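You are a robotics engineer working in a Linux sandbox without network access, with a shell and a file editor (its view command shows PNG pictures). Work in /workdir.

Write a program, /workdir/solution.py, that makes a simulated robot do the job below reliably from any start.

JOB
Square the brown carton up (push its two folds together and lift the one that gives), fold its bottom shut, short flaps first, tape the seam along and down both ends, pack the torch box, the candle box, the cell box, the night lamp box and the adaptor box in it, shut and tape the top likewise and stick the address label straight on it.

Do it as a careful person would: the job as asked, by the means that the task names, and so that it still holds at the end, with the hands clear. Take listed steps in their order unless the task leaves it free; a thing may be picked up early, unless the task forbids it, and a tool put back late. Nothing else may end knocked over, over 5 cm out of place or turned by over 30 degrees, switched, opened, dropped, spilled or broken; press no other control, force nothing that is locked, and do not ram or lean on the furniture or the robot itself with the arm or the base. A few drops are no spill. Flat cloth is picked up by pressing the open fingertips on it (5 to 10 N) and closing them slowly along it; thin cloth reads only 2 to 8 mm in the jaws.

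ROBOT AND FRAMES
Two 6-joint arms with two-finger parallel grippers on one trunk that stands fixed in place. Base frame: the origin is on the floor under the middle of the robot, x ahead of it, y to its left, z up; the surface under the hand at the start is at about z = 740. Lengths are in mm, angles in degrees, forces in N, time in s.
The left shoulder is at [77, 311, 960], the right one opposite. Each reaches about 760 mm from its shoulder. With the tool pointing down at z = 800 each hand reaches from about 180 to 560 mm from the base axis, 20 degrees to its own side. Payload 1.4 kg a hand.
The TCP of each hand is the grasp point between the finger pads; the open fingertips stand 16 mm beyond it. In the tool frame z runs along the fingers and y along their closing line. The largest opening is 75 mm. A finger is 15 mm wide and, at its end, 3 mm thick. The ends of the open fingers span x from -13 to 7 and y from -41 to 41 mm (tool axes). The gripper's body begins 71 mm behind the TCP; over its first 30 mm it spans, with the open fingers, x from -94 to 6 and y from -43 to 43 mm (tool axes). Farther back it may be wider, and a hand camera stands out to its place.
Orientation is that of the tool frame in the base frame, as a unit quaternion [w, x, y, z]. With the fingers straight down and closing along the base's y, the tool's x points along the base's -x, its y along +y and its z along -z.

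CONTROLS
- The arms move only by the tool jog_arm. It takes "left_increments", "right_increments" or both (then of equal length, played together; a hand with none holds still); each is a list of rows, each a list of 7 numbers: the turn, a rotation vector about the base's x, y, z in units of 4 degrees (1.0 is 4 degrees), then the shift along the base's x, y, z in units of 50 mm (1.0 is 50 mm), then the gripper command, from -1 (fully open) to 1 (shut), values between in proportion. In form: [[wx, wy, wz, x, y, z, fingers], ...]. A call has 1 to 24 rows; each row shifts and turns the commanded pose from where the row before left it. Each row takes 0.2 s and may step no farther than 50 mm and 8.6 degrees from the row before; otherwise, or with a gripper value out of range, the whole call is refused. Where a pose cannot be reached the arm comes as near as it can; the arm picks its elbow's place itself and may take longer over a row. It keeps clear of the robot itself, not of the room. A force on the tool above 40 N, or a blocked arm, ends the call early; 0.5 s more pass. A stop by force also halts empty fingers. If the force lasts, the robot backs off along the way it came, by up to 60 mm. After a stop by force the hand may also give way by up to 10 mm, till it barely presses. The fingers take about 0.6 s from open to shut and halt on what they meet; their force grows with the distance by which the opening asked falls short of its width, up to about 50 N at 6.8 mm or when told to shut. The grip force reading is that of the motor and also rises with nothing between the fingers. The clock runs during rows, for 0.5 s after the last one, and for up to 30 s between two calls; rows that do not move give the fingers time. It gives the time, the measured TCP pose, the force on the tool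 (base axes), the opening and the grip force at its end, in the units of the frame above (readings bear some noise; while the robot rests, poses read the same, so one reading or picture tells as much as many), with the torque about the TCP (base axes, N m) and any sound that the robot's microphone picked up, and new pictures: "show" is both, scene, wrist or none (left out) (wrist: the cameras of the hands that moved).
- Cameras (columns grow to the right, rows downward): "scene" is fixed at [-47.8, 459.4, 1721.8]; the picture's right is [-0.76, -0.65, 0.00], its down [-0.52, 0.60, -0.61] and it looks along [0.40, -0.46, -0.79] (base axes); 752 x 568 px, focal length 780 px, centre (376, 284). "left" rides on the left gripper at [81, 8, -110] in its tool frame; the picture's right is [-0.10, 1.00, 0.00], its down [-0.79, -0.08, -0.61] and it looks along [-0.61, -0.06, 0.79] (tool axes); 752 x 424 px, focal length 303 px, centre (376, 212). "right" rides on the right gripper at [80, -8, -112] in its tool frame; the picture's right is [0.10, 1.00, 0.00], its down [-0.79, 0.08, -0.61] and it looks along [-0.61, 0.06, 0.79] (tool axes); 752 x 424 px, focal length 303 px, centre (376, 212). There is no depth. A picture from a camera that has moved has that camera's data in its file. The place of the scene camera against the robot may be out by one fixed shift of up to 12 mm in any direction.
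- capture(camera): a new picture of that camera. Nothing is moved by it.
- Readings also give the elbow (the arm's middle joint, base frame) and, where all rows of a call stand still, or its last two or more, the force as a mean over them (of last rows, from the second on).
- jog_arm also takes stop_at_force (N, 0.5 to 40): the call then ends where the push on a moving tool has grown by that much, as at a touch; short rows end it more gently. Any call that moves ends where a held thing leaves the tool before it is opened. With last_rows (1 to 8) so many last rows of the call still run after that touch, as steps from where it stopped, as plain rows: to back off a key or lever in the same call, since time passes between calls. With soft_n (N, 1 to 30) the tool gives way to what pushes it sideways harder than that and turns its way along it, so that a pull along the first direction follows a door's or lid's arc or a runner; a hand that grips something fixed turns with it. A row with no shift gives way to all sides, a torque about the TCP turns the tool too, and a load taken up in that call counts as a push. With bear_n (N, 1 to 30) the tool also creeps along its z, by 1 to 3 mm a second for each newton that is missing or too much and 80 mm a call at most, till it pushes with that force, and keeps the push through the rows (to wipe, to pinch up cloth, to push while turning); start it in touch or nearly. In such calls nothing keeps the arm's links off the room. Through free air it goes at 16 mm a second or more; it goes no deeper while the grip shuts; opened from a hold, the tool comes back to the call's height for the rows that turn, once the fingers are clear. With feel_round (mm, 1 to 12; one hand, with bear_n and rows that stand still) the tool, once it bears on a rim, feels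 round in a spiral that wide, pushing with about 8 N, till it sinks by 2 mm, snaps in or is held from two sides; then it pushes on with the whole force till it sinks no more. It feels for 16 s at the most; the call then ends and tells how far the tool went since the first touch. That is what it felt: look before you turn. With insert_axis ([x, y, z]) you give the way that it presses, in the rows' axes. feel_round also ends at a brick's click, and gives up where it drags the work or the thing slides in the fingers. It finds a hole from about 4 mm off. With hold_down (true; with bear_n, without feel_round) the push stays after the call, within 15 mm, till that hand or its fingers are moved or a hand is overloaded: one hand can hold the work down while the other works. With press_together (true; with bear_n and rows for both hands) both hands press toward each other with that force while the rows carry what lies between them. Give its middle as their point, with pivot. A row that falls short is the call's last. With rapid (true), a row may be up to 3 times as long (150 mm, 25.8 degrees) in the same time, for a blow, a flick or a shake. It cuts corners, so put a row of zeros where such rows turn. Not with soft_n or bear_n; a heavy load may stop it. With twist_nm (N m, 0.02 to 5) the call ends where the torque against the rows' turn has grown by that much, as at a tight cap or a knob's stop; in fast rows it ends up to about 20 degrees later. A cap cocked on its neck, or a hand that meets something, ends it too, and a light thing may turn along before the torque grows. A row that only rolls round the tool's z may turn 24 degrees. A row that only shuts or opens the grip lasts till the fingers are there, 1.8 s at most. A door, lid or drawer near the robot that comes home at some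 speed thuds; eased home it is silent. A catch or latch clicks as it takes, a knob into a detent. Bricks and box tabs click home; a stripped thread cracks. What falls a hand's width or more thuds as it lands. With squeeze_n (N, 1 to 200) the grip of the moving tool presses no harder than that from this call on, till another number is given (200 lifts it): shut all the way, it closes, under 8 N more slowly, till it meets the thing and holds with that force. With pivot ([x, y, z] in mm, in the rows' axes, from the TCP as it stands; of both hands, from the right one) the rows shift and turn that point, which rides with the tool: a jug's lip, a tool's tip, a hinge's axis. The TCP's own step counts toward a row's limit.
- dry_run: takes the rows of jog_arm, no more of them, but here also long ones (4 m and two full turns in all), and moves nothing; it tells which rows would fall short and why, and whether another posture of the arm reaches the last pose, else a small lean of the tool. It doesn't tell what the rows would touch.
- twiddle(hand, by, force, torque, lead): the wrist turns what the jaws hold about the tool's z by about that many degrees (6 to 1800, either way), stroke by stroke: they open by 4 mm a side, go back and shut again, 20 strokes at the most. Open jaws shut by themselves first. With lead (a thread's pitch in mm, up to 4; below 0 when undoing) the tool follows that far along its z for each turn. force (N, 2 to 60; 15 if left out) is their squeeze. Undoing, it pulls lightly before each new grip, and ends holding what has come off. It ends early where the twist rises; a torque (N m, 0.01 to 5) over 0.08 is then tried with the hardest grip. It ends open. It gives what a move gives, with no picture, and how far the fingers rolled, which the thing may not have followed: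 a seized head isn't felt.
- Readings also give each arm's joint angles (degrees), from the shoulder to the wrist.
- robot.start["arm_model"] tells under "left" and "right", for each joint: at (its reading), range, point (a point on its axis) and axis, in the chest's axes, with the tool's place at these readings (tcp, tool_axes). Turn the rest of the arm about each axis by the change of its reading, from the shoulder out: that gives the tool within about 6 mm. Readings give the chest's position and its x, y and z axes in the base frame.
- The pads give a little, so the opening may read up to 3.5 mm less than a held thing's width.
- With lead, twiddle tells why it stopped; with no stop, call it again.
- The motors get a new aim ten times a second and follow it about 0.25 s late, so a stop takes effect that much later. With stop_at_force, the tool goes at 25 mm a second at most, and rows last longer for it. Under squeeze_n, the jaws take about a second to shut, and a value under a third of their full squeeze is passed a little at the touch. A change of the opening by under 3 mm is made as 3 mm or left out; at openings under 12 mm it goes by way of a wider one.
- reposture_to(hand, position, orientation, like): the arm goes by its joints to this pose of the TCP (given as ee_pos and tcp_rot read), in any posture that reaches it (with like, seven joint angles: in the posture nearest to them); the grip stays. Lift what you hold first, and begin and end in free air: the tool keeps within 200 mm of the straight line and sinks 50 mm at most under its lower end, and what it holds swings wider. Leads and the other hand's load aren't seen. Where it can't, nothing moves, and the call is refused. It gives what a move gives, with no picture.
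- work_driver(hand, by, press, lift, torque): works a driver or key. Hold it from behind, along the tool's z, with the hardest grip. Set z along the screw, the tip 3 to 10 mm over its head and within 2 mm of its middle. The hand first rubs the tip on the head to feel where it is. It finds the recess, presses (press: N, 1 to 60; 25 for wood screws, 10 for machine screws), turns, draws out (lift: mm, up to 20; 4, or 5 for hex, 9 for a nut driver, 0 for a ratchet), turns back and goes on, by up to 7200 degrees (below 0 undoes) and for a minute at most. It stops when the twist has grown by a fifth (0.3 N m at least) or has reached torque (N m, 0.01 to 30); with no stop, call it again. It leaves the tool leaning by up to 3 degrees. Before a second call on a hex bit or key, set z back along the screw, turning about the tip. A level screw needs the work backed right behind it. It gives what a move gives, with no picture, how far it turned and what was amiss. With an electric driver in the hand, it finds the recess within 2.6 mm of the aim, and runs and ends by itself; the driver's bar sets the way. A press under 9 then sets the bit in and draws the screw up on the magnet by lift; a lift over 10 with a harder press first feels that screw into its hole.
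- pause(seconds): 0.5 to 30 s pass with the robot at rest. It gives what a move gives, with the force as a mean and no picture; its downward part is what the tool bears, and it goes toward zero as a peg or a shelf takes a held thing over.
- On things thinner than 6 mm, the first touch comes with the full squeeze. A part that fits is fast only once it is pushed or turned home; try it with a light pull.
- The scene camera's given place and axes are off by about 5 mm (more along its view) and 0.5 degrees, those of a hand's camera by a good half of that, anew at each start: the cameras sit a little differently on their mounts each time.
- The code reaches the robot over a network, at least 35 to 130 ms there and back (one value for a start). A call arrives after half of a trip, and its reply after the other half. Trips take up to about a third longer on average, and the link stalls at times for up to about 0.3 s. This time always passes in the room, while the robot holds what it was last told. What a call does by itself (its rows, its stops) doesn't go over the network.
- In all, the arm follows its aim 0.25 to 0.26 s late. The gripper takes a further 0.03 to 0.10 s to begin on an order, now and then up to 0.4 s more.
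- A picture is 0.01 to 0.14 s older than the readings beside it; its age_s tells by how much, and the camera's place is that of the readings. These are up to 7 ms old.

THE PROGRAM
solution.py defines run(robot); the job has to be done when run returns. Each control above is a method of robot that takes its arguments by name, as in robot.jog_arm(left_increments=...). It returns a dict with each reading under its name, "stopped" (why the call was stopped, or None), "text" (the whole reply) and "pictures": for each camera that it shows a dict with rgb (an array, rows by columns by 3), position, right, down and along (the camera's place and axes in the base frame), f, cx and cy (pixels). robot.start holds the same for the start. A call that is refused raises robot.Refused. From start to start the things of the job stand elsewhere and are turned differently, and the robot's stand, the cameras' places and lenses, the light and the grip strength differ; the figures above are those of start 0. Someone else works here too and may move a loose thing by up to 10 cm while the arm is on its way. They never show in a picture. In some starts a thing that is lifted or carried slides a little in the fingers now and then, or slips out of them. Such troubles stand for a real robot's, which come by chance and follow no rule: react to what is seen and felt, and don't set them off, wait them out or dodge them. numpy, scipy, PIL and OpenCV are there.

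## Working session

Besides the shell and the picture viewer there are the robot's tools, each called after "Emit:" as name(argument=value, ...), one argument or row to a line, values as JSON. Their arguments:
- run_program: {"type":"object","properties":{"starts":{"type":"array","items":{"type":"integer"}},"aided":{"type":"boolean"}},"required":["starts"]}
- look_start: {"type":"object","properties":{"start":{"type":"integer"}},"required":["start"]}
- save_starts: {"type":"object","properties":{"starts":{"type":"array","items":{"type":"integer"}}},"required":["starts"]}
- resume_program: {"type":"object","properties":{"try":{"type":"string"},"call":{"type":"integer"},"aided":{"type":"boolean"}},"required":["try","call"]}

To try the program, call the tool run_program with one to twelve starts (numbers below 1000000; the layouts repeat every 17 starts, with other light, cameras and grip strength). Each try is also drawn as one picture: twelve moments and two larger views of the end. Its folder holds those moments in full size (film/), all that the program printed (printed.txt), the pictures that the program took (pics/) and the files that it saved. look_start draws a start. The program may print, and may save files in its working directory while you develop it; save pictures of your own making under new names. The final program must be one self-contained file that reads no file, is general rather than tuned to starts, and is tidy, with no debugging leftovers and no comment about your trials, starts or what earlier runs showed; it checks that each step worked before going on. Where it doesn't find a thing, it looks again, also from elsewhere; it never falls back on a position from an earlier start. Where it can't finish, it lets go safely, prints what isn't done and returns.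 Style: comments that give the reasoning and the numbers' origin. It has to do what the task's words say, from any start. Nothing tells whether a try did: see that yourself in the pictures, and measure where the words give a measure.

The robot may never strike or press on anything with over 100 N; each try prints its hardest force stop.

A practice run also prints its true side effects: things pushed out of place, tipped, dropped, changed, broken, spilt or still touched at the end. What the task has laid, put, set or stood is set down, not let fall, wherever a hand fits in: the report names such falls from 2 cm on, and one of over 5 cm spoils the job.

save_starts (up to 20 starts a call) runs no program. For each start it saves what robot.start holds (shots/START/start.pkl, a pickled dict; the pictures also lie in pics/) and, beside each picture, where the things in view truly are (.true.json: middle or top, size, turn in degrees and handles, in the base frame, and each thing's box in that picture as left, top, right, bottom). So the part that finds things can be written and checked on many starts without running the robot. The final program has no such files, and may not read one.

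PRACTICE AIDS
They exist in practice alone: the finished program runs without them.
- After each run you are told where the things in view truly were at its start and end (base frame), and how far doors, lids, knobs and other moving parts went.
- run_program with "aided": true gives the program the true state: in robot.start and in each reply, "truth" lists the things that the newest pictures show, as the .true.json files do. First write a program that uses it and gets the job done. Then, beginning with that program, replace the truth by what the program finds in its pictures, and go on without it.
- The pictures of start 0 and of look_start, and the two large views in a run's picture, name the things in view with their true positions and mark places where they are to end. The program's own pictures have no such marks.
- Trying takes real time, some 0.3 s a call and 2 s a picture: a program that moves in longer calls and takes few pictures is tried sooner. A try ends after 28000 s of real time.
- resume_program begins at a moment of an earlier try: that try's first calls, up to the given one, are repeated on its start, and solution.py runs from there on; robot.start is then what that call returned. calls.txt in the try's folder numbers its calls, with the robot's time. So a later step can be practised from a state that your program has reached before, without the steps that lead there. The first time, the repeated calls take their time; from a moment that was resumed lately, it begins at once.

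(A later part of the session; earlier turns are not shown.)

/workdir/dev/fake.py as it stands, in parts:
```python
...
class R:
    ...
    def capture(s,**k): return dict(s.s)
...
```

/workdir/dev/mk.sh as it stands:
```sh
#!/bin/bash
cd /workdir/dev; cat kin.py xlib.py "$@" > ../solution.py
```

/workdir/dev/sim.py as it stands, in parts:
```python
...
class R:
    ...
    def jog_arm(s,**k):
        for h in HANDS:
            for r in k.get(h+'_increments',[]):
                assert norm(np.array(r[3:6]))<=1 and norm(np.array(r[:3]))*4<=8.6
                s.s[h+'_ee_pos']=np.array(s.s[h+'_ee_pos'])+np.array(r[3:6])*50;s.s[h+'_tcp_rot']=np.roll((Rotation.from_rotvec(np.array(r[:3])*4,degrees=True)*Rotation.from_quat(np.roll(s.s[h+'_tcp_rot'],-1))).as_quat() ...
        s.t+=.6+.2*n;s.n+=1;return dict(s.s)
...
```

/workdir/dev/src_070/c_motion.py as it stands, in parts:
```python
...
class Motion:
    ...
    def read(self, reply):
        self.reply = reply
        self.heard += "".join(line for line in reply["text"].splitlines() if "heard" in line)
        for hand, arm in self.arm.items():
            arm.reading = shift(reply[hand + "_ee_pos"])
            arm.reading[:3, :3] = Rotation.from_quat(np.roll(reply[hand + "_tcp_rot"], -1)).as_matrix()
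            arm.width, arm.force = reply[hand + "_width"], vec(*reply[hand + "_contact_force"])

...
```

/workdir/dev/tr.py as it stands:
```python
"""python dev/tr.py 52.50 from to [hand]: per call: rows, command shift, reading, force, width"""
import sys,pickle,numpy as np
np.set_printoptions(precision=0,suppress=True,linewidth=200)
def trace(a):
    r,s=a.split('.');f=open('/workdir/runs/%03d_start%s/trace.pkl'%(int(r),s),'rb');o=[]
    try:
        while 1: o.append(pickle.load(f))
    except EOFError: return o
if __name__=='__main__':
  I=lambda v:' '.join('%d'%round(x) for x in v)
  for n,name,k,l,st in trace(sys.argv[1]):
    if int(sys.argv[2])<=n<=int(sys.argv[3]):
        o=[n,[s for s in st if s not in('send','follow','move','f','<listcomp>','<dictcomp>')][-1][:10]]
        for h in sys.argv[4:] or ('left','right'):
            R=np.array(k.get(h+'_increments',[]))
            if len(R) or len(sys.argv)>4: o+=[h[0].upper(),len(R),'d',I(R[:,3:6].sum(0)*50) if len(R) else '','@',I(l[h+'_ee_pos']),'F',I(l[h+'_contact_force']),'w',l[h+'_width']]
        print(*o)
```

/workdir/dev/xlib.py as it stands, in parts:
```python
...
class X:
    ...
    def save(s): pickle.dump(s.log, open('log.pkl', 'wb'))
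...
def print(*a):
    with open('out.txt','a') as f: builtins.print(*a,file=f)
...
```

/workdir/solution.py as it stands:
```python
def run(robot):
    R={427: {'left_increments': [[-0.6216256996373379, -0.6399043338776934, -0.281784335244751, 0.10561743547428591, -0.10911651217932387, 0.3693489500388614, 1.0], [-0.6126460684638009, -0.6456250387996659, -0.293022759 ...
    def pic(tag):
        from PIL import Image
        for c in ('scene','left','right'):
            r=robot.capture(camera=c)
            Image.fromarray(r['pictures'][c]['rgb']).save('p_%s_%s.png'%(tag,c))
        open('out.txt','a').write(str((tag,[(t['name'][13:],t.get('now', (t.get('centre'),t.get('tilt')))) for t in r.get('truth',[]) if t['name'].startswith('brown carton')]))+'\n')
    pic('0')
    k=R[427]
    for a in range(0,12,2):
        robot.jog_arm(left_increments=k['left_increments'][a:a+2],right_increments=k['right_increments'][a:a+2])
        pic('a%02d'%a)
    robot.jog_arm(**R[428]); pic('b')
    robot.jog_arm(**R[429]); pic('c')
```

Emit:
resume_program(
  try="070_start123",
  call=426,
  aided=true,
)

```text
start 123: the program ran to its end; ended at 760 s after 35 calls; force stops 0; side effects: none; picture: runs/073_start123/film.png
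truly, at the start (base frame, mm): brown carton middle [379.0, 41.0, 742.0], turned -103.0 degrees; torch box middle [344.0, 352.0, 759.0], turned -49.0 degrees; brown carton inside top [335.0, 51.0, 818.0], turned -103.0 degrees; candle box middle [366.0, 217.0, 755.0], turned -7.0 degrees; cell box middle [452.0, 317.0, 752.0], turned 84.0 degrees; night lamp box middle [585.0, 126.0, 760.0], turned -53.0 degrees; adaptor box middle [523.0, 226.0, 760.0], turned -73.0 degrees; address label middle [538.0, -218.0, 815.0], turned -102.0 degrees; brown carton back bottom flap middle [259.0, -86.0, 751.0], turned to 0.0 degrees (shut 90.0, open 0.0); brown carton right bottom flap middle [255.0, -121.0, 744.0], turned to -0.0 degrees (shut 90.0, open 0.0); brown carton back wall middle [346.0, -105.0, 751.0], turned to 178.0 degrees (shut 90.0, open 0.0); brown carton right wall middle [338.0, -139.0, 744.0], turned to 2.0 degrees (shut 90.0, open 0.0); lantern hood middle [405.0, 630.0, 874.0], turned -90.0 degrees; leaking battery middle [325.0, 480.0, 771.0], turned -90.0 degrees; brown carton front bottom flap middle [292.0, 61.0, 742.0], turned to 0.0 degrees (shut 90.0, open 0.0); lantern globe middle [405.0, 630.0, 834.0], turned -90.0 degrees
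truly, at the end (base frame, mm): brown carton middle [530.0, 62.0, 866.0], turned 139.0 degrees; torch box middle [356.0, -149.0, 759.0], turned -6.0 degrees; brown carton inside top [480.0, 4.0, 911.0], turned 139.0 degrees; candle box middle [242.0, -71.0, 755.0], turned -89.0 degrees; cell box middle [237.0, 218.0, 752.0], turned -91.0 degrees; night lamp box middle [278.0, 307.0, 760.0], turned 60.0 degrees; adaptor box middle [234.0, 120.0, 760.0], turned -96.0 degrees; address label middle [538.0, -218.0, 815.0], turned -102.0 degrees; brown carton back bottom flap middle [450.0, -31.0, 940.0], turned to 53.0 degrees (shut 90.0, open 0.0); brown carton right bottom flap middle [425.0, 53.0, 911.0], turned to 93.4 degrees (shut 90.0, open 0.0); brown carton right wall middle [396.0, 77.0, 866.0], turned to 90.4 degrees (shut 90.0, open 0.0); brown carton front bottom flap middle [510.0, 39.0, 940.0], turned to 53.4 degrees (shut 90.0, open 0.0); brown carton back wall middle [430.0, -54.0, 866.0], turned to 89.6 degrees (shut 90.0, open 0.0); brown carton left bottom flap middle [536.0, -45.0, 910.0], turned to 95.3 degrees (shut 90.0, open 0.0); brown carton right top flap middle [396.0, 77.0, 782.0], turned to -0.1 degrees (shut 90.0, open 0.0); brown carton left wall middle [564.0, -70.0, 866.0], turned to 90.4 degrees (shut 90.0, open 0.0)
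truly, parts that move: brown carton back bottom flap turns from 90 (shut) to 0 (open) degrees: 0 at the start, 0 to 90.4 on the way, 53 at the end; brown carton right bottom flap turns from 90 (shut) to 0 (open) degrees: -0 at the start, -0 to 93.9 on the way, 93.4 at the end; brown carton back wall turns from 90 (shut) to 0 (open) degrees: 178 at the start, 89.4 to 178 on the way, 89.6 at the end; brown carton right wall turns from 90 (shut) to 0 (open) degrees: 2 at the start, 2 to 90.6 on the way, 90.4 at the end; brown carton front bottom flap turns from 90 (shut) to 0 (open) degrees: 0 at the start, 0 to 90.5 on the way, 53.4 at the end; brown carton left bottom flap turns from 90 (shut) to 0 (open) degrees: 96.1 at the start, 95.3 to 96.1 on the way, 95.3 at the end; brown carton left wall turns from 90 (shut) to 0 (open) degrees: 87.5 at the start, 87.5 to 90.6 on the way, 90.4 at the end; brown carton back top flap turns from 90 (shut) to 0 (open) degrees: 2.2 at the start, -0.9 to 2.2 on the way, 1.5 at the end
```

```bash
cd /workdir/runs/073_start123; cut -c1-330 out.txt | sed 's/ bottom flap/bf/g; s/ top flap/tf/g'; python - <<'E'
from PIL import Image
tags=['0','a00','a02','a04','a06','a08','a10','b']
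W=Image.new('RGB',(4*440,2*400))
for i,t in enumerate(tags):
    W.paste(Image.open(f'p_{t}_scene.png').crop((230,120,560,420)).resize((440,400)),(i%4*440,i//4*400))
W.save('/tmp/m.png')
E
```

```text
('0', [('', ([501.0, 64.0, 866.0], 90)), ('inside', (None, None)), ('frontbf', 90.5), ('backbf', 90.4), ('rightbf', 93.9), ('back wall', 92.5), ('leftbf', 96.1), ('left wall', 87.5), ('backtf', 2.2), ('lefttf', -0.0), ('righttf', -0.1)])
('a00', [('', ([501.0, 64.0, 866.0], 90)), ('inside', (None, None)), ('frontbf', 90.5), ('backbf', 90.4), ('back wall', 92.5), ('rightbf', 93.9), ('leftbf', 96.1), ('left wall', 87.5), ('backtf', 2.1), ('lefttf', -0.0), ('righttf', -0.1)])
('a02', [('', ([502.0, 65.0, 866.0], 90)), ('inside', (None, None)), ('frontbf', 90.5), ('backbf', 81.3), ('leftbf', 96.1), ('rightbf', 93.9), ('back wall', 92.5), ('left wall', 87.5), ('right wall', 87.5), ('backtf', 1.1), ('lefttf', -0.0)])
('a04', [('', ([499.0, 72.0, 867.0], 90)), ('inside', (None, None)), ('frontbf', 90.5), ('backbf', 70.4), ('rightbf', 93.9), ('leftbf', 96.1), ('back wall', 89.4), ('right wall', 90.6), ('left wall', 90.6), ('backtf', -0.9), ('righttf', -0.1)])
('a06', [('', ([517.0, 71.0, 900.0], 97)), ('inside', (None, None)), ('frontbf', 86.4), ('backbf', 66.5), ('rightbf', 93.9), ('leftbf', 96.0), ('back wall', 89.4), ('left wall', 90.6), ('backtf', -0.9), ('lefttf', -0.0)])
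('a08', [('', ([530.0, 62.0, 866.0], 90)), ('backbf', 53.0), ('frontbf', 53.4), ('rightbf', 93.4), ('leftbf', 95.3), ('back wall', 89.6), ('right wall', 90.4), ('left wall', 90.4), ('backtf', 1.5), ('righttf', -0.1)])
('a10', [('', ([530.0, 62.0, 866.0], 90)), ('inside', (None, None)), ('frontbf', 53.4), ('backbf', 53.0), ('rightbf', 93.4), ('leftbf', 95.3), ('back wall', 89.6), ('right wall', 90.4), ('left wall', 90.4), ('fronttf', 1.4)])
('b', [('', ([530.0, 62.0, 866.0], 90)), ('inside', (None, None)), ('backbf', 53.0), ('rightbf', 93.4), ('frontbf', 53.4), ('back wall', 89.6), ('leftbf', 95.3), ('right wall', 90.4), ('left wall', 90.4), ('backtf', 1.5)])
('c', [('', ([530.0, 62.0, 866.0], 90)), ('inside', (None, None)), ('backbf', 53.0), ('rightbf', 93.4), ('right wall', 90.4), ('frontbf', 53.4), ('back wall', 89.6), ('leftbf', 95.3), ('righttf', -0.1), ('left wall', 90.4)])
```

View /tmp/m.png

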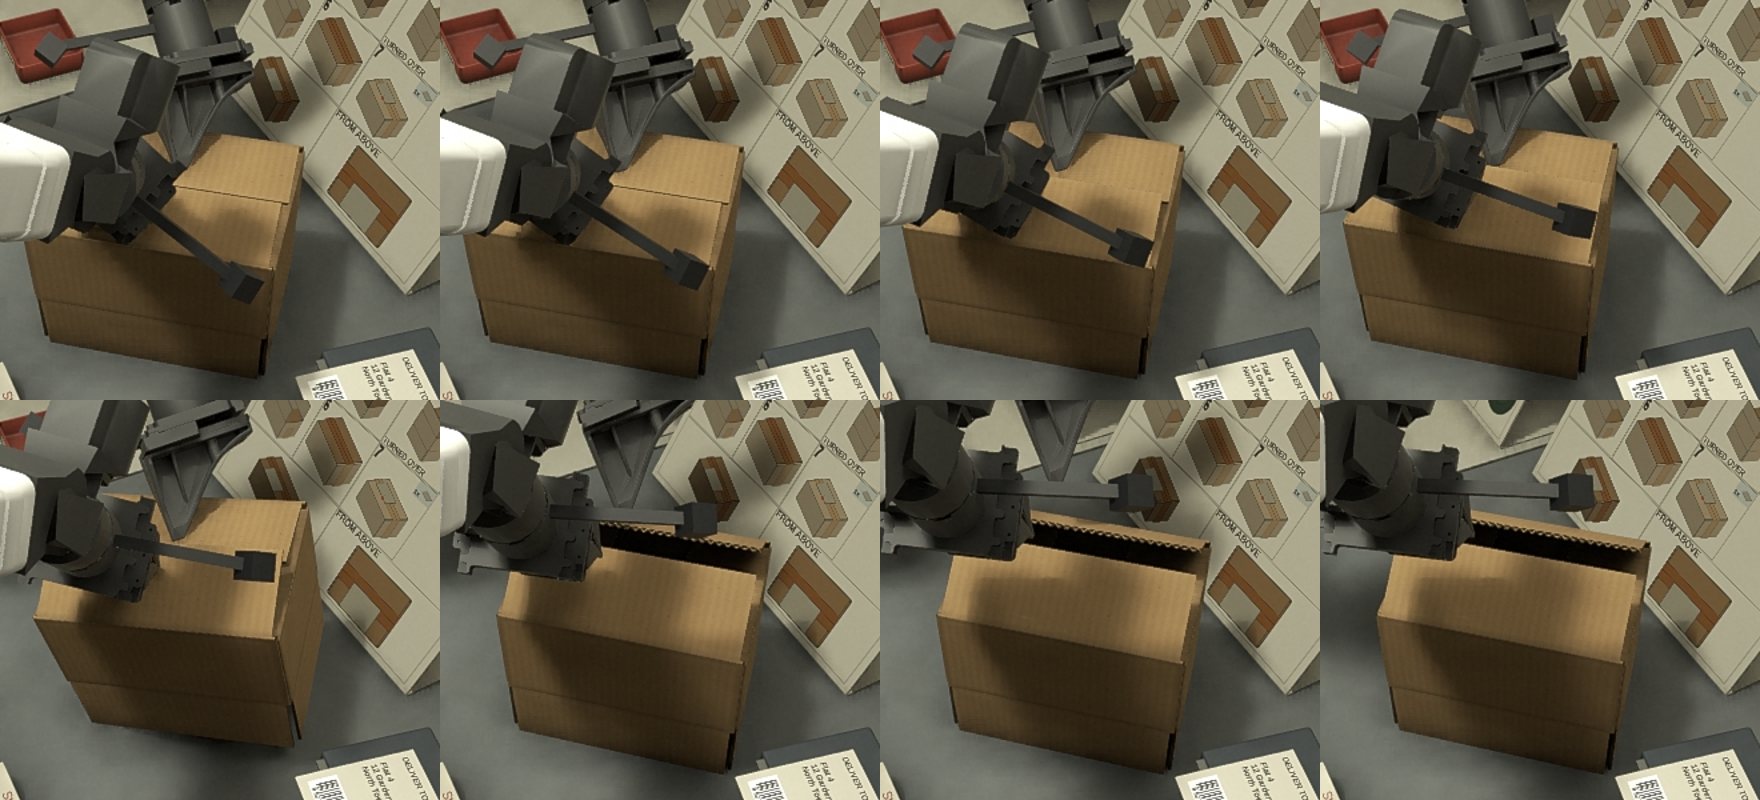

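```bash
cd /workdir/runs/073_start123; python - <<'E'
from PIL import Image
tags=['0','a04','a06']
W=Image.new('RGB',(2*752,3*424))
for i,t in enumerate(tags):
    for j,c in enumerate(('left','right')):
        W.paste(Image.open(f'p_{t}_{c}.png'),(j*752,i*424))
W.save('/tmp/m.png')
E
```

```text
(no output)
```

View /tmp/m.png

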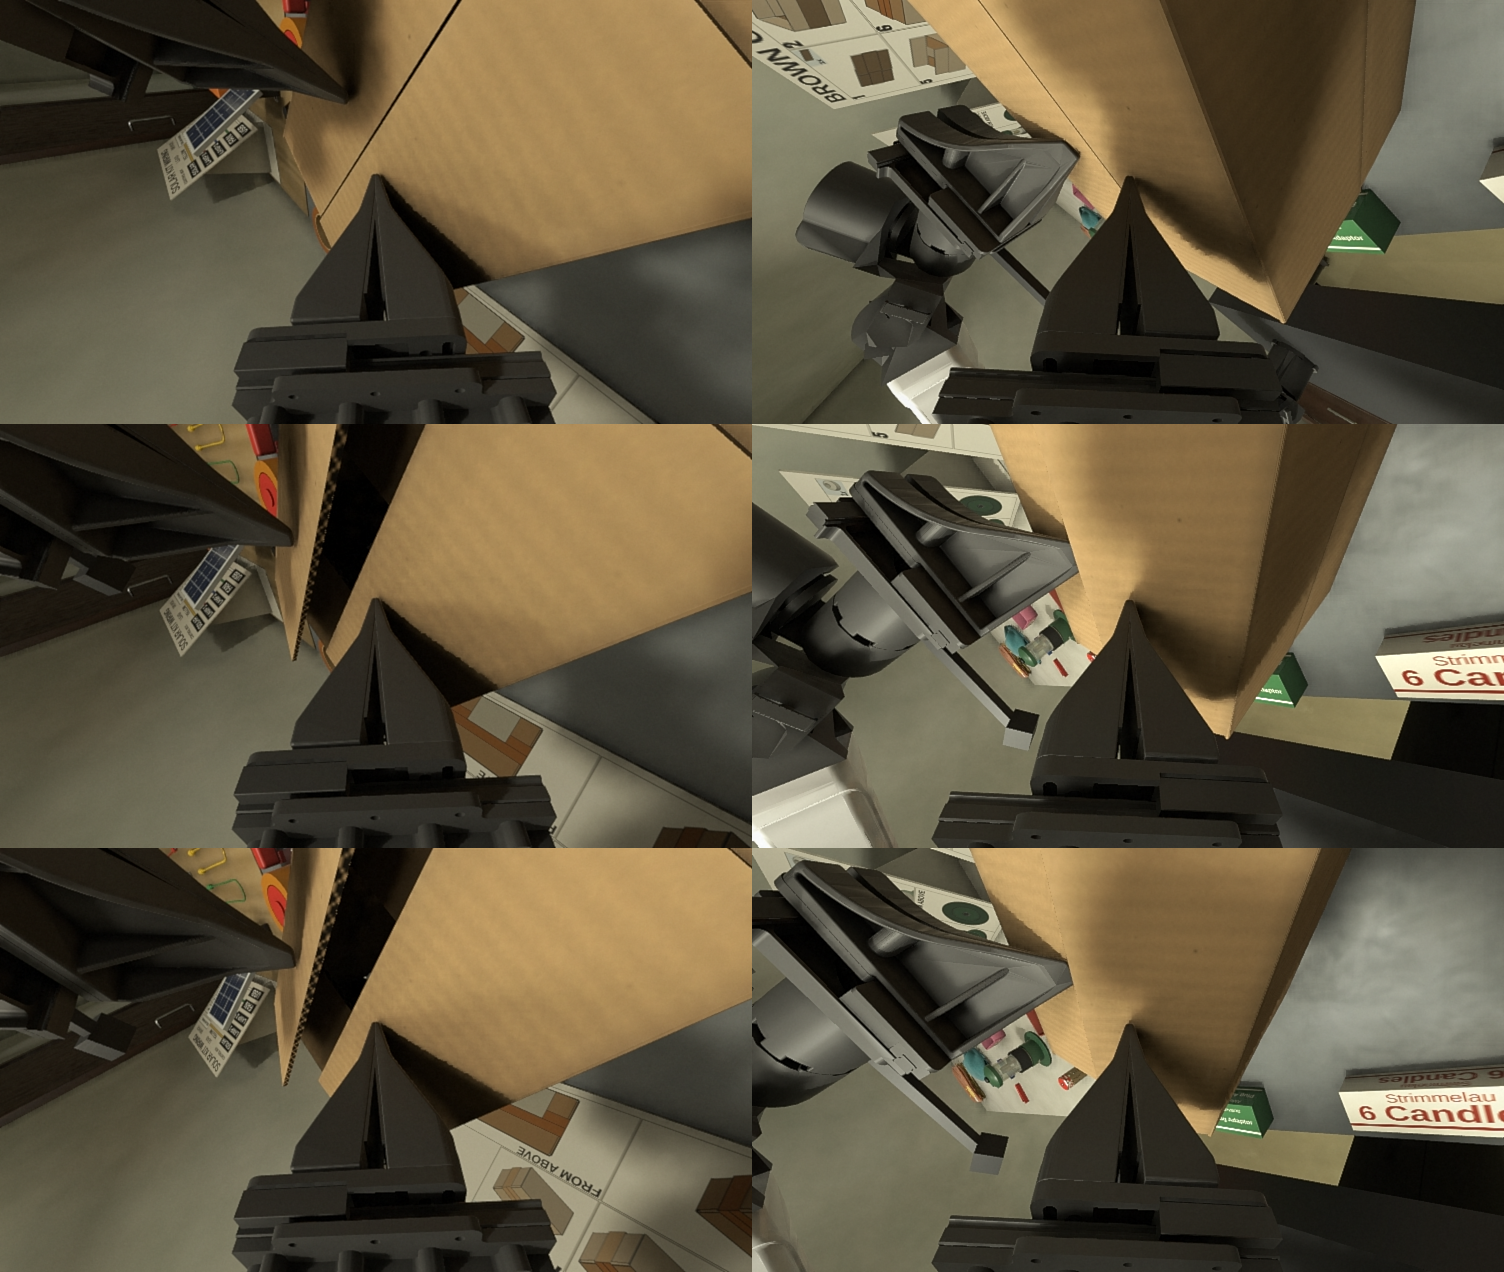

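```bash
cd /workdir; python - <<'E'
s=open('solution.py').read()
i=s.index("    pic('0')")
s=s[:i]+'''    def T(tag):
        r=robot.capture(camera='scene')
        open('out.txt','a').write(str((tag,[(t['name'][13:],t.get('now', (t.get('centre'),t.get('tilt')))) for t in r.get('truth',[]) if t['name'] in ('brown carton','brown carton front bottom flap','brown carton back bottom flap')]))+'\\n')
    k=R[427];L,Q=k['left_increments'],k['right_increments']
    open('out.txt','a').write(str([[round(50*v) for v in r[3:6]] for r in L])+str([[round(50*v) for v in r[3:6]] for r in Q])+'\\n')
    robot.jog_arm(left_increments=L[:4]);T('eased')
    Z=[0,0,0,0,0,0,1]
    L=[L[4],Z,L[5],Z,L[6],Z,L[7],Z,L[8],L[9],L[10],L[11]]
    for a in range(0,12,2):
        r=robot.jog_arm(left_increments=L[a:a+2],right_increments=Q[a:a+2]);T((a,r['left_contact_force'],r['right_contact_force'],r['left_ee_pos'],r['right_ee_pos']))
'''
open('solution.py','w').write(s)
E
```

```text
(no output)
```

Emit:
resume_program(
  try="070_start123",
  call=426,
  aided=true,
)

```text
start 123: the program ran to its end; ended at 746 s after 14 calls; force stops 0; side effects: none; picture: runs/074_start123/film.png
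truly, at the start (base frame, mm): brown carton middle [379.0, 41.0, 742.0], turned -103.0 degrees; torch box middle [344.0, 352.0, 759.0], turned -49.0 degrees; brown carton inside top [335.0, 51.0, 818.0], turned -103.0 degrees; candle box middle [366.0, 217.0, 755.0], turned -7.0 degrees; cell box middle [452.0, 317.0, 752.0], turned 84.0 degrees; night lamp box middle [585.0, 126.0, 760.0], turned -53.0 degrees; adaptor box middle [523.0, 226.0, 760.0], turned -73.0 degrees; address label middle [538.0, -218.0, 815.0], turned -102.0 degrees; brown carton back bottom flap middle [259.0, -86.0, 751.0], turned to 0.0 degrees (shut 90.0, open 0.0); brown carton right bottom flap middle [255.0, -121.0, 744.0], turned to -0.0 degrees (shut 90.0, open 0.0); brown carton back wall middle [346.0, -105.0, 751.0], turned to 178.0 degrees (shut 90.0, open 0.0); brown carton right wall middle [338.0, -139.0, 744.0], turned to 2.0 degrees (shut 90.0, open 0.0); lantern hood middle [405.0, 630.0, 874.0], turned -90.0 degrees; leaking battery middle [325.0, 480.0, 771.0], turned -90.0 degrees; brown carton front bottom flap middle [292.0, 61.0, 742.0], turned to 0.0 degrees (shut 90.0, open 0.0); lantern globe middle [405.0, 630.0, 834.0], turned -90.0 degrees
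truly, at the end (base frame, mm): brown carton middle [558.0, 73.0, 866.0], turned 136.0 degrees; torch box middle [356.0, -149.0, 759.0], turned -6.0 degrees; brown carton inside top [505.0, 18.0, 911.0], turned 136.0 degrees; candle box middle [242.0, -71.0, 755.0], turned -89.0 degrees; cell box middle [237.0, 218.0, 752.0], turned -91.0 degrees; night lamp box middle [278.0, 307.0, 760.0], turned 60.0 degrees; adaptor box middle [234.0, 120.0, 760.0], turned -96.0 degrees; address label middle [538.0, -218.0, 815.0], turned -102.0 degrees; brown carton front bottom flap middle [537.0, 51.0, 940.0], turned to 53.3 degrees (shut 90.0, open 0.0); brown carton back bottom flap middle [471.0, -15.0, 940.0], turned to 52.6 degrees (shut 90.0, open 0.0); brown carton right bottom flap middle [451.0, 70.0, 911.0], turned to 93.3 degrees (shut 90.0, open 0.0); brown carton left bottom flap middle [557.0, -33.0, 910.0], turned to 95.2 degrees (shut 90.0, open 0.0); brown carton back wall middle [450.0, -36.0, 866.0], turned to 90.7 degrees (shut 90.0, open 0.0); brown carton right wall middle [424.0, 96.0, 866.0], turned to 89.3 degrees (shut 90.0, open 0.0); brown carton left wall middle [584.0, -60.0, 866.0], turned to 89.3 degrees (shut 90.0, open 0.0); brown carton right top flap middle [424.0, 97.0, 782.0], turned to -0.1 degrees (shut 90.0, open 0.0)
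truly, parts that move: brown carton back bottom flap turns from 90 (shut) to 0 (open) degrees: 0 at the start, 0 to 90.5 on the way, 52.6 at the end; brown carton right bottom flap turns from 90 (shut) to 0 (open) degrees: -0 at the start, -0 to 93.9 on the way, 93.3 at the end; brown carton back wall turns from 90 (shut) to 0 (open) degrees: 178 at the start, 88.7 to 178 on the way, 90.7 at the end; brown carton right wall turns from 90 (shut) to 0 (open) degrees: 2 at the start, 2 to 91.3 on the way, 89.3 at the end; brown carton front bottom flap turns from 90 (shut) to 0 (open) degrees: 0 at the start, 0 to 90.6 on the way, 53.3 at the end; brown carton left bottom flap turns from 90 (shut) to 0 (open) degrees: 96.1 at the start, 95.2 to 96.1 on the way, 95.2 at the end; brown carton left wall turns from 90 (shut) to 0 (open) degrees: 87.5 at the start, 87.5 to 91.3 on the way, 89.3 at the end; brown carton back top flap turns from 90 (shut) to 0 (open) degrees: 2.2 at the start, -1 to 2.2 on the way, 1.1 at the end
```

```bash
cd /workdir; cat runs/074_start123/out.txt | sed 's/ bottom flap/bf/g'
```

```text
[[5, -5, 18], [4, -5, 19], [4, -5, 19], [3, -4, 19], [2, -4, 19], [1, -4, 20], [0, -4, 20], [-1, -3, 13], [-1, -2, 13], [2, 6, 12], [2, 9, 11], [1, 8, 10]][[5, 3, 10], [5, 3, 11], [4, 3, 11], [4, 3, 11], [4, 3, 12], [3, 3, 12], [3, 3, 12], [3, 3, 8], [2, 2, 8], [-2, -4, 16], [-4, -7, 18], [-5, -7, 16]]
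('eased', [('', ([501.0, 65.0, 866.0], 90)), ('frontbf', 90.5), ('backbf', 90.4)])
((0, [2.5, -1.7, 3.5], [-0.3, -0.1, 2.7], [475.9, 36.7, 930.0], [415.7, -4.9, 953.8]), [('', ([499.0, 67.0, 866.0], 90)), ('frontbf', 90.6), ('backbf', 90.5)])
((2, [-1.5, -1.6, -1.1], [1.8, 0.2, 1.2], [471.7, 38.9, 931.8], [415.8, -5.4, 961.9]), [('', ([496.0, 70.0, 866.0], 90)), ('frontbf', 90.5), ('backbf', 82.0)])
((4, [1.3, -0.9, -2.5], [-0.1, -1.4, 0.0], [472.6, 38.8, 942.2], [415.5, -4.8, 972.8]), [('', ([502.0, 71.0, 877.0], 92)), ('frontbf', 88.3), ('backbf', 76.7)])
((6, [4.4, 0.3, -0.2], [-3.2, -3.1, -1.0], [477.3, 40.6, 962.1], [417.2, -2.5, 992.6]), [('', ([517.0, 74.0, 902.0], 99)), ('frontbf', 85.8), ('backbf', 66.1)])
((8, [-1.3, -0.3, -1.3], [-1.6, -1.9, -1.5], [478.2, 40.9, 986.9], [417.6, -3.8, 1010.9]), [('', ([532.0, 73.0, 935.0], 109)), ('frontbf', 78.9), ('backbf', 56.9)])
((10, [-3.5, 0.5, -1.4], [0.2, -0.1, -1.2], [481.8, 55.5, 1017.0], [409.2, -12.6, 1043.8]), [('', ([558.0, 73.0, 866.0], 90)), ('frontbf', 53.3), ('backbf', 52.6)])
```

```bash
cd /workdir; python - <<'E'
s=open('solution.py').read()
i=s.index("    robot.jog_arm(left_increments=L[:4])")
s=s[:i]+'''    L=[r[:6]+[0.75] for r in L]
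    for a in range(0,12,2):
        r=robot.jog_arm(left_increments=L[a:a+2],right_increments=Q[a:a+2]);T((a,r['left_width'],r['left_contact_force'],r['right_contact_force'],r['left_ee_pos'],r['right_ee_pos']))
'''
open('solution.py','w').write(s)
E
python - <<'E'
import sys; sys.path.insert(0,'/workdir/dev')
from tr import trace
for n,name,k,l,st in trace('70.123'):
    if 409<n<430: print(n,l['left_width'],l['left_finger_force'],l['right_width'],l['right_finger_force'],l['left_moment'])
E
```

```text
411 0.0 46.2 34.2 0.8 [-0.07, 0.02, 0.03]
412 0.0 45.4 34.2 0.3 [-0.06, -0.05, 0.03]
413 0.0 45.8 34.2 0.4 [-0.1, -0.07, 0.01]
415 0.0 45.5 33.9 0.5 [-0.08, -0.18, -0.02]
416 0.0 46.7 33.9 0.1 [-0.17, -0.17, -0.07]
417 0.0 46.5 34.2 0.7 [-0.12, -0.14, 0.05]
419 0.0 46.7 33.9 0.0 [-0.16, -0.17, 0.02]
421 0.0 46.6 0.0 45.5 [-0.13, -0.2, 0.04]
422 0.0 46.3 0.0 45.7 [-0.08, -0.15, 0.02]
423 0.0 46.7 0.0 45.7 [-0.09, -0.19, 0.06]
424 0.0 46.6 0.0 45.5 [-0.14, -0.12, 0.03]
426 0.0 46.3 0.0 45.7 [-0.15, -0.12, 0.0]
427 0.0 46.3 0.0 46.2 [-0.01, 0.02, 0.01]
428 0.0 46.4 0.0 46.0 [-0.04, 0.0, 0.0]
429 0.0 45.7 0.0 46.0 [-0.06, 0.0, 0.0]
```

Emit:
resume_program(
  try="070_start123",
  call=426,
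  aided=true,
)

```text
start 123: the program ran to its end; ended at 744 s after 12 calls; force stops 0; side effects: none; picture: runs/075_start123/film.png
truly, at the start (base frame, mm): brown carton middle [379.0, 41.0, 742.0], turned -103.0 degrees; torch box middle [344.0, 352.0, 759.0], turned -49.0 degrees; brown carton inside top [335.0, 51.0, 818.0], turned -103.0 degrees; candle box middle [366.0, 217.0, 755.0], turned -7.0 degrees; cell box middle [452.0, 317.0, 752.0], turned 84.0 degrees; night lamp box middle [585.0, 126.0, 760.0], turned -53.0 degrees; adaptor box middle [523.0, 226.0, 760.0], turned -73.0 degrees; address label middle [538.0, -218.0, 815.0], turned -102.0 degrees; brown carton back bottom flap middle [259.0, -86.0, 751.0], turned to 0.0 degrees (shut 90.0, open 0.0); brown carton right bottom flap middle [255.0, -121.0, 744.0], turned to -0.0 degrees (shut 90.0, open 0.0); brown carton back wall middle [346.0, -105.0, 751.0], turned to 178.0 degrees (shut 90.0, open 0.0); brown carton right wall middle [338.0, -139.0, 744.0], turned to 2.0 degrees (shut 90.0, open 0.0); lantern hood middle [405.0, 630.0, 874.0], turned -90.0 degrees; leaking battery middle [325.0, 480.0, 771.0], turned -90.0 degrees; brown carton front bottom flap middle [292.0, 61.0, 742.0], turned to 0.0 degrees (shut 90.0, open 0.0); lantern globe middle [405.0, 630.0, 834.0], turned -90.0 degrees
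truly, at the end (base frame, mm): brown carton middle [505.0, 67.0, 866.0], turned 141.0 degrees; torch box middle [356.0, -149.0, 759.0], turned -6.0 degrees; brown carton inside top [457.0, 7.0, 911.0], turned 141.0 degrees; candle box middle [242.0, -71.0, 755.0], turned -89.0 degrees; cell box middle [237.0, 218.0, 752.0], turned -91.0 degrees; night lamp box middle [278.0, 307.0, 760.0], turned 60.0 degrees; adaptor box middle [234.0, 120.0, 760.0], turned -96.0 degrees; address label middle [538.0, -218.0, 815.0], turned -102.0 degrees; brown carton front bottom flap middle [486.0, 43.0, 940.0], turned to 53.3 degrees (shut 90.0, open 0.0); brown carton back bottom flap middle [423.0, -25.0, 940.0], turned to 52.7 degrees (shut 90.0, open 0.0); brown carton right bottom flap middle [396.0, 54.0, 911.0], turned to 93.9 degrees (shut 90.0, open 0.0); brown carton left bottom flap middle [513.0, -36.0, 909.0], turned to 96.1 degrees (shut 90.0, open 0.0); brown carton back wall middle [404.0, -48.0, 866.0], turned to 92.5 degrees (shut 90.0, open 0.0); brown carton right wall middle [367.0, 79.0, 866.0], turned to 87.5 degrees (shut 90.0, open 0.0); brown carton left wall middle [541.0, -61.0, 866.0], turned to 87.5 degrees (shut 90.0, open 0.0); brown carton front top flap middle [504.0, 66.0, 778.0], turned to 1.5 degrees (shut 90.0, open 0.0)
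truly, parts that move: brown carton back bottom flap turns from 90 (shut) to 0 (open) degrees: 0 at the start, 0 to 90.4 on the way, 52.7 at the end; brown carton right bottom flap turns from 90 (shut) to 0 (open) degrees: -0 at the start, -0 to 93.9 on the way, 93.9 at the end; brown carton back wall turns from 90 (shut) to 0 (open) degrees: 178 at the start, 91.8 to 178 on the way, 92.5 at the end; brown carton right wall turns from 90 (shut) to 0 (open) degrees: 2 at the start, 2 to 88.2 on the way, 87.5 at the end; brown carton front bottom flap turns from 90 (shut) to 0 (open) degrees: 0 at the start, 0 to 90.5 on the way, 53.3 at the end; brown carton left bottom flap turns from 90 (shut) to 0 (open) degrees: 96.1 at the start, 96.1 to 96.4 on the way, 96.1 at the end; brown carton left wall turns from 90 (shut) to 0 (open) degrees: 87.5 at the start, 87.5 to 88.2 on the way, 87.5 at the end; brown carton back top flap turns from 90 (shut) to 0 (open) degrees: 2.2 at the start, -0.4 to 2.2 on the way, -0 at the end
```

```bash
cd /workdir; tail -6 runs/075_start123/out.txt | sed 's/ bottom flap/bf/g'
```

```text
((0, 9.0, [4.9, -1.8, 12.3], [0.2, -0.7, 2.4], [479.0, 31.9, 932.5], [415.5, -5.4, 953.9]), [('', ([502.0, 65.0, 866.0], 90)), ('backbf', 90.4), ('frontbf', 90.5)])
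((2, 9.5, [3.7, -2.7, 6.3], [-1.1, -0.3, 0.0], [479.7, 34.0, 933.6], [415.9, -4.3, 962.7]), [('', ([503.0, 67.0, 866.0], 90)), ('backbf', 80.8), ('frontbf', 90.5)])
((4, 9.8, [-0.6, -0.2, 0.6], [-0.9, -0.7, -0.9], [479.1, 35.6, 942.8], [416.0, -4.3, 972.8]), [('', ([504.0, 70.0, 866.0], 90)), ('backbf', 68.9), ('frontbf', 84.0)])
((6, 10.1, [5.1, 0.0, 0.8], [-2.4, -1.8, -1.6], [480.5, 37.2, 967.2], [419.4, -0.6, 995.9]), [('', ([505.0, 68.0, 866.0], 90)), ('frontbf', 60.5), ('backbf', 52.7)])
((8, 10.1, [0.8, 0.2, -1.7], [1.7, 1.8, 0.7], [478.8, 38.7, 986.2], [419.7, -2.6, 1010.5]), [('', ([505.0, 67.0, 866.0], 90)), ('frontbf', 53.3), ('backbf', 52.7)])
((10, 10.1, [-2.6, 0.7, -0.3], [-0.3, 0.5, -0.9], [481.7, 54.9, 1019.9], [410.0, -13.2, 1044.2]), [('', ([505.0, 67.0, 866.0], 90)), ('frontbf', 53.3), ('backbf', 52.7)])
```

```bash
cd /workdir; cat src/k_*; cat src/j_*; cat dev/ed.py
```

```text
# ---------------------------------------------------------------------------------------------
# The label. It is pinched by the end that sticks out of the feeder and laid along the seam, its
# drooping far end first. The left hand dabs that end down before the right one lets go.
# ---------------------------------------------------------------------------------------------


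def label_grip(row):
    """The hand on the label, 19 mm in from its end. A row is its turn, its pitch and its side."""
    return (shift(19 - LABEL[0] / 2, 0, 0) @ rz(row[..., 0]) @ ry(90 + row[..., 1])
            @ rz(90 + 180 * np.round(row[..., 2])) @ raised(-TIP))


def plan_dabs(bot, label, places, right_tools):
    """How the left hand presses on the label at these places along it, clear of the right one."""
    def dab(row, along, height=0):
        return touching(label @ rx(-row[..., 0]) @ ry(-row[..., 1]) @ rz(row[..., 2]) @ DOWN,
                        place(label, (along, 0, height)), DOWNWARD)

    def risk(rows):
        return 0.02 * ((rows[:, :2] / 30) ** 2).sum(-1) + sum(
            bot.risk({"left": dab(rows, along)[0], "right": tool}, 0, bot.blocks("carton", "label"),
                     bot.things["carton"].blocks(), margin=5) for along in places for tool in right_tools)

    return partial(dab, choose(risk, (0, -30, -150), (50, 45, 150), "press the label on"))


def pinch_label(bot, tool):
    """Shut the fingers on the label. False if they have met the feeder's steel lip instead."""
    bot.settle({"right": tool})
    for opening in (14, 7, 0, 0):   # by stages, since the label's end is stiff and levers the hand up
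        with suppress(Trouble):
            bot.fingers("right", opening)
    if bot.arm["right"].width > 2:
        bot.fingers("right", 14)
    return bot.arm["right"].width <= 2


def take_label(bot, attempt):
    top = levelled(bot.look("carton", HANDS, carton_freedom(3, 2)).pose) @ raised(TOP)
    feeder, others = bot.look("feeder", ["right"]), bot.blocks("feeder")
    feeder.pose = levelled(feeder.pose, LABEL_LEVEL)

    def risk(rows):
        total = 0.01 * (rows[:, 0] / 30) ** 2 + 0.04 * ((rows[:, 1] - 15) / 10) ** 2
        for at in (feeder.pose, feeder.pose @ shift(-40, 0, 0), top @ raised(20), top @ shift(-50, 0, 20)):
            total = total + bot.risk({"right": at @ label_grip(rows)}, 20, others + feeder.blocks()[1:], alone=True)
        return total

    grip = bot.label_grip = label_grip(choose(risk, (-60, 0, 0), (60, 31, 1), "take the label"))
    bot.rest("left")
    bot.hover("right", "feeder", lambda thing: thing.pose @ shift(-45, 0, 0) @ grip, 30)
    label = levelled(bot.things["feeder"].pose, LABEL_LEVEL)
    bot.settle({"right": label @ shift(-28, 0, 0) @ grip})
    if not pinch_label(bot, label @ grip):
        label = label @ shift(-7, 0, 0)
        if not pinch_label(bot, label @ grip):
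            raise Trouble("the fingers do not shut on the label")
    bot.move({"right": raised(25) @ label @ grip}, speed=40)
    bot.move({"right": raised(130) @ label @ grip})
    # The label is too thin to be felt in the fingers, but the feeder is dark without it.
    spots = place(label, vec(*np.meshgrid(range(5, 50, 8), range(-24, 25, 8)), 0))
    if bot.shows("white", spots, ["right", "scene"]) > 0.45:
        raise Trouble("the label was missed")
    bot.arm["right"].holds = "label"


def lay_label(bot, attempt):
    if "label" in bot.things:
        return
    if attempt:
        bot.look("carton", ["left"], carton_freedom(3, 2))
        bot.rest("left")
    top, grip = levelled(bot.things["carton"].pose) @ raised(TOP), bot.label_grip
    bot.travel("right", top @ shift(15, 0, 95) @ grip, 150)
    bot.confirm_carton()
    bot.settle({"right": top @ shift(15, 0, 75) @ grip})
    drawn_back = top @ shift(-50, 0, 20) @ grip
    dab = plan_dabs(bot, top, [25], [top @ shift(-4, 0, 20) @ grip, drawn_back])
    try:
        bot.move({"right": [top @ shift(*step) @ grip for step in ((8, 0, 50), (0, 0, 30), (-4, 0, 20))]}, speed=40)
        bot.travel("left", dab(25, 35)[0], opening=0)
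        for force in (0, 6):
            bot.press("left", dab(25), force)
    finally:    # its far end sticks to the carton by now
        bot.things["label"], bot.arm["right"].holds = label_at(top @ raised(2)), None
        bot.fingers("right", 16)
        bot.move({"right": drawn_back}, speed=30)
    peek(bot, "left", "right")  # DEBUG
    bot.move({"left": dab(25, 50)[0]}, speed=150)


def press_label(bot, attempt):
    bot.rest(*HANDS)
    dab, places = plan_dabs(bot, bot.things["label"].pose, (-47, 47), [bot.arm["right"].pose]), (47, 0, -25, -47)
    bot.travel("left", dab(places[0], 35)[0], opening=0)
    for last, along in zip(places[:1] + places, places):
        bot.move({"left": [dab(last, 18)[0], dab(along, 18)[0], dab(along)[0]]})
        bot.press("left", dab(along), 6)
    bot.move({"left": dab(places[-1], 50)[0]}, speed=150)
    label, carton = bot.look("label", ["left"]), bot.look("carton", ["left"], carton_freedom(1, 1))
    log("  label at", origin(inverse(carton.pose) @ label.pose), heading(inverse(carton.pose) @ label.pose))  # DEBUG
    if abs(wrap(heading(label.pose) - heading(carton.pose), 180)) > 8:
        raise Trouble("the label sits askew")


# ---------------------------------------------------------------------------------------------
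# Packing. The boxes go in two lanes toward the far end, which leaves the near flap room to be
# creased. A slot is a box's place along and across the carton and the height of what it lies on.
# ---------------------------------------------------------------------------------------------

SLOTS = dict(zip(BOXES, ((38, -35, 0), (37, 32, 0), (-4, 31, 30), (55, -31, 38), (70, 31, 30))))
FLOOR = 8.5 - DEPTH / 2 - 1.5   # two layers of flaps, from the carton's middle
RELEASE = 8.0                   # there is room for the fingers to open by this much
USUAL_LEAN = 40.0               # most boxes go in held near their far end, with about this lean
GENTLY = 12.0                   # newtons; enough for a box, and too little to dent it


def box_grip(box, along, lean, tilt=0, askew=0):
    """The hand on a box, in the box's frame. The fingertips go 20 mm down its sides at most."""
    height = box.size[2]
    level = np.maximum(height - 20, 7 + span(box) / 2 * np.abs(sin(tilt)))
    return shift(along, 0, level - height / 2) @ rz(askew) @ rx(tilt) @ ry(-lean) @ DOWN @ raised(-TIP)


def span(box):
    """How wide the hand opens for a box."""
    return min(box.size[1] + 22, FULL_OPENING)


def faced(box, hand, turn=0):
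    """The same box, described with its x pointing away from the arm: along it, or at `turn` to that."""
    turn += 90 * (box.size[1] > box.size[0])
    turn += 180 * ((box.pose @ rz(turn))[:2, 0] @ (origin(box.pose) - ARM_BASE[hand])[:2] < 0)
    return box.reframed(rz(turn))


def at_and_over(tool):
    """The pose of a grip, and the one from which it is approached."""
    return tool, raised(25) @ tool @ raised(-25)


def pick_box(bot, hand, name, grip):
    arm = bot.arm[hand]
    bot.hover(hand, name, lambda box: at_and_over(box.pose @ grip)[1], span(bot.things[name]))
    box = bot.things[name]
    tool = box.pose @ grip
    bot.settle({hand: tool})
    width = bot.fingers(hand, 0, GENTLY, rows=7)
    log("  width", width)  # DEBUG
    if not -6 < width - box.size[1] < 10:       # a box that is gripped aslant reads wider
        raise Trouble("the %s was missed" % name)
    box.pose = tool @ shift(0, origin(inverse(tool) @ arm.pose)[1], 0) @ inverse(grip)
    bot.take(hand, name)
    bot.move({hand: at_and_over(tool)[1]}, learn=0.7)


def put_box(bot, hand, pose, opening):
    tool = pose @ inverse(bot.arm[hand].held.pose)
    bot.settle({hand: raised(12) @ tool}, 2.5)
    bot.move({hand: raised(-3) @ tool}, speed=30)
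    if origin(bot.arm[hand].pose - tool)[2] > 18:       # the lowest box is 24 mm high
        raise Trouble("the %s does not go down" % bot.arm[hand].holds)
    bot.release(hand, opening)


def grip_bounds(box):
    """Bounds on the numbers of `box_grip`. Tilted further, the upper finger would miss the box."""
    return (-10, 0, -box.size[2] / 2, -12), (10, 60, box.size[2] / 2, 12)


def grip_risk(bot, hand, box, pose, blocks, rows):
    """The risk in taking the box from this pose, or in leaving it there."""
    aslant = 0.3 * np.abs(rows[:, 2:4]).sum(-1)     # a degree adds this much to the width between the pads
    total = 0.05 * ((rows[:, :4] / (30, 100, 10, 10)) ** 2).sum(-1)
    total = total + 0.5 * nearness(span(box) - box.size[1] - aslant - 8, 4)
    return total + sum(0.7 * bot.risk({hand: tool}, span(box), blocks, alone=True)
                       for tool in at_and_over(pose @ box_grip(box, *rows.T[:4])))


def grip_options(bot, name, blocks):
    """(Least risk, hand, turn) for each hand and each way round in which it can span the box."""
    boxes = {(hand, turn): faced(bot.things[name], hand, turn) for hand in HANDS for turn in (0, 90)}
    return [(least(partial(grip_risk, bot, hand, box, box.pose, blocks), *grip_bounds(box))[0], hand, turn)
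            for (hand, turn), box in boxes.items() if box.size[1] < FULL_OPENING - 6]


def when_packing(bot, name):
    """The blocks that will be round a box when it is its turn to be packed."""
    if bot.to_pack is None:
        upright = Carton(np.eye(4))
        upright.flaps[LOWER] = 90
        bot.to_pack = upright.but(pose=work_place(bot, upright)[0])
    return bot.blocks("carton", *list(BOXES)[:list(BOXES).index(name) + 1]) + bot.to_pack.blocks()


def plan_box_move(bot, name, room, lean=None):
    """How to move a box away from the balls of `room`, to where the left hand can take it with this
    lean. Without one it isn't due yet, and may be moved again. Gives the risk, the hand, the box as
    that faces it, the grip and the spot."""
    others, later, lying = bot.blocks(name), when_packing(bot, name), faced(bot.things[name], "left")
    to_pack = box_grip(lying, lying.size[0] / 2 - 32, USUAL_LEAN if lean is None else lean)

    def spots(rows):
        return shift(rows[..., 4], rows[..., 5], TABLE + lying.size[2] / 2) @ rz(rows[..., 6])

    def risk(hand, turn, rows):
        box, spot = faced(lying, hand, turn), spots(rows)
        balls = move_balls(spot, fill(lying.parts, 30))
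        total = nearness(gaps(balls, others).min(-1), 10) + nearness(bot.table_margin(balls[..., :3]), 8)
        total = total + nearness(gap_between(balls, room), 8) + 0.2 * nearness(rows[:, 5], 150) + abs(turn) / 450
        total = total + nearness((spot[:, :3, 0] * unit(origin(spot) - ARM_BASE["left"])).sum(-1), 0.1)
        total = total + sum(grip_risk(bot, hand, box, pose, others, rows) for pose in (box.pose, spot @ rz(turn)))
        then = sum(0.5 * bot.risk({"left": tool}, span(lying), later, alone=True, margin=6)
                   for tool in at_and_over(spot @ to_pack))
        return total + (0.6 * then / (0.6 + then) if lean is None else then)

    bounds = np.hstack([grip_bounds(lying), [(230, -150, -100), (680, 480, 60)]])
    grips = grip_options(bot, name, others)
    options = [(hand, turn) for value, hand, across in grips if value < min(grips)[0] + 1 for turn in {across, -across}]
    hand, turn = min(options, key=lambda option: least(partial(risk, *option), *bounds, 400, 6)[0])
    row, box = choose(partial(risk, hand, turn), *bounds, "move the " + name, 600, 12, np.inf), faced(lying, hand, turn)
    log("  by", hand, turn)  # DEBUG
    return risk(hand, turn, row[None])[0], hand, box, box_grip(box, *row[:4]), spots(row) @ rz(turn)


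def carry_box(bot, hand, box, grip, spot):
    bot.things[box.name] = box
    bot.rest(OTHER[hand])
    pick_box(bot, hand, box.name, grip)
    bot.travel(hand, at_and_over(spot @ grip)[1], 180)
    put_box(bot, hand, spot, span(box))
    bot.move({hand: at_and_over(spot @ grip)[1]}, speed=150)
    bot.things[box.name] = faced(box.but(pose=spot), "left")
    bot.rest("right")


def move_box(bot, name, room, lean=None):
    """A box that is hard to get at is first dragged into the open."""
    for bearable in (1.3, 2.0, np.inf):
        value, *plan = plan_box_move(bot, name, room, lean)
        if value < bearable or not bot.drag(name):
            break
    if value > MOST_RISK:
        raise Trouble("no room to move the " + name)
    carry_box(bot, *plan)


def fetch_boxes(bot, room):
    """Boxes that would be hard to get at behind the carton are fetched while that lies flat."""
    for name in BOXES:
        now, later = (min(grip_options(bot, name, blocks))[0] for blocks in (bot.blocks(name), when_packing(bot, name)))
        log("  grips", name, "%.2f %.2f" % (now, later))  # DEBUG
        if later > now + 0.2:
            value, *plan = plan_box_move(bot, name, room, USUAL_LEAN)
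            if value < min(later + 0.5, 2):
                carry_box(bot, *plan)
                bot.rest("left")


def way_in(carton, box, row, share):
    """The box on its way into its slot (share 0) from above the flaps (1). The row gives its tilt
    toward the middle, then how far ahead and how pitched it is at three points of the way."""
    along, across, level = SLOTS[box.name]
    weights = [np.interp(share, (0, 0.25, 0.5, 1), point) for point in np.eye(4)[1:]]
    middle = vec(along + row[..., 1:4] @ weights, across * (1 - share),
                 FLOOR + level + box.size[2] / 2 + (200 - level) * share)
    return levelled(carton.pose) @ shift(middle) @ rx(row[..., 0] * np.sign(across)) @ ry(-row[..., 4:] @ weights)


def way_in_risk(bot, box, grip, rows):
    """From palm to camera the hand is nearly as long as the carton. Brushing a wall does no harm,
    but nothing may come down on the rim."""
    carton, opening = bot.things["carton"], box.size[1] + RELEASE
    rim = [(pose @ raised(half[2]), half * (1, 1, 0)) for pose, half in (carton.panel(side, UPPER) for side in range(4))]
    total, steps = 0.03 * ((rows / (8, 40, 40, 40, 25, 25, 25)) ** 2).sum(-1), []
    for share in np.linspace(0, 1, 13):
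        at = way_in(carton, box, rows, share)
        balls = np.concatenate([move_balls(at @ grip, sparse(hand_balls(opening))),
                                move_balls(at, vec(*corners(box.parts).T, 0))], -2)
        steps.append(nearness(gaps(balls, rim).min(-1) - 4, 6) + 0.5 * nearness(gaps(balls, carton.blocks()[1::3]).min(-1), 3)
                     + 0.5 * nearness(gaps(balls, carton.blocks()[::3]).min(-1), 3))
        if share in (0, 0.5, 1):
            total = total + bot.risk({"left": at @ grip}, opening, bot.blocks("carton", box.name))
    return total + np.max(steps, 0) + np.mean(steps, 0)


def fell_in(bot, name):
    """Whether the box has slipped out over the carton, and does not lie anywhere outside it."""
    def beyond_walls():
        return (np.abs(origin(inverse(bot.things["carton"].pose) @ bot.things[name].pose))[:2] - (LENGTH / 2, WIDTH / 2)).max()

    if beyond_walls() > 25:
        return False
    try:
        bot.look(name, HANDS)
    except Trouble:
        return True
    return beyond_walls() < 0


def pack_box(name, bot, attempt):
    if attempt and fell_in(bot, name):
        del bot.things[name]
        return
    back_to_work(bot, attempt)
    bot.rest("right")
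    bot.to_pack = bot.things["carton"]
    left, low, high = bot.arm["left"], (0, -20, -30, -40, -20, -25, -25), (12, 20, 30, 40, 20, 25, 25)

    def packing(rows):
        return 0.15 * (rows[:, 0] / 30) ** 2 + way_in_risk(bot, box, box_grip(box, *rows.T[:2]), rows[:, 2:])

    def picking_too(rows):
        return packing(rows) + sum(bot.risk({"left": tool}, span(box), bot.blocks(name))
                                   for tool in at_and_over(box.pose @ box_grip(box, *rows.T[:2])))

    box = bot.things[name] = faced(bot.look(name, ["left"]), "left")
    bounds = (-20, -15) + low, (12 + box.size[0] / 6, 42) + high
    value, row = least(packing, *bounds)
    if least(picking_too, *bounds)[0] > value + 0.5:
        move_box(bot, name, fill(bot.things["carton"].blocks(), 110), row[1])
        box = bot.things[name]
    pick_box(bot, "left", name, box_grip(box, *choose(picking_too, *bounds, "pack the " + name)[:2]))
    held = left.held

    def tools(row, *shares):
        return [way_in(bot.things["carton"], box, row, share) @ inverse(held.pose) for share in shares]

    bot.travel("left", tools(np.zeros(7), 1)[0], 180)
    bot.check_hold("left", CAMERA_ERRORS, 10)
    if not bot.glance("carton", CAMERA_ERRORS, carton_freedom(1, 3, 0)):
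        bot.look("carton", ["right"], carton_freedom(1, 10, 0))
        bot.rest("right")
    row = choose(partial(way_in_risk, bot, box, inverse(held.pose)), low, high, "pack the " + name)
    bot.move({"left": tools(row, 1)}, learn=0.8)
    try:
        bot.move({"left": tools(row, 0.85, 0.7)}, learn=0.6)
        bot.move({"left": tools(row, 0.5, 0.25)})
        put_box(bot, "left", way_in(bot.things["carton"], box, row, 0), box.size[1] + RELEASE)
    finally:    # on any other way out, the hand would catch on the carton
        bot.relax("left")
        way_out = [tool for tool in tools(row, 0.25, 0.5, 0.75) if origin(tool - left.pose)[2] > 0]
        bot.move({"left": way_out + tools(row, 1)}, speed=100)
    del bot.things[name]
    peek(bot, "left"); log("  slot", *[(n[:3], place(inverse(bot.robot.G @ bot.things["carton"].pose), t["centre"]).round(), t["tilt"]) for n, t in bot.robot.T.items() if n == name])  # DEBUG


def sub(p,*pairs):
    import glob
    p=(glob.glob('/workdir/src/'+p+'*') or ['/workdir/'+p])[0];s=open(p).read()
    for a,b in zip(pairs[::2],pairs[1::2]):
        if isinstance(a,tuple): i=s.index(a[0]);j=s.index(a[1],i) if a[1] else len(s);s=s[:i]+b+s[j:]
        else:
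            assert a in s,(p,a);s=s.replace(a,b)
    open(p,'w').write(s)
```

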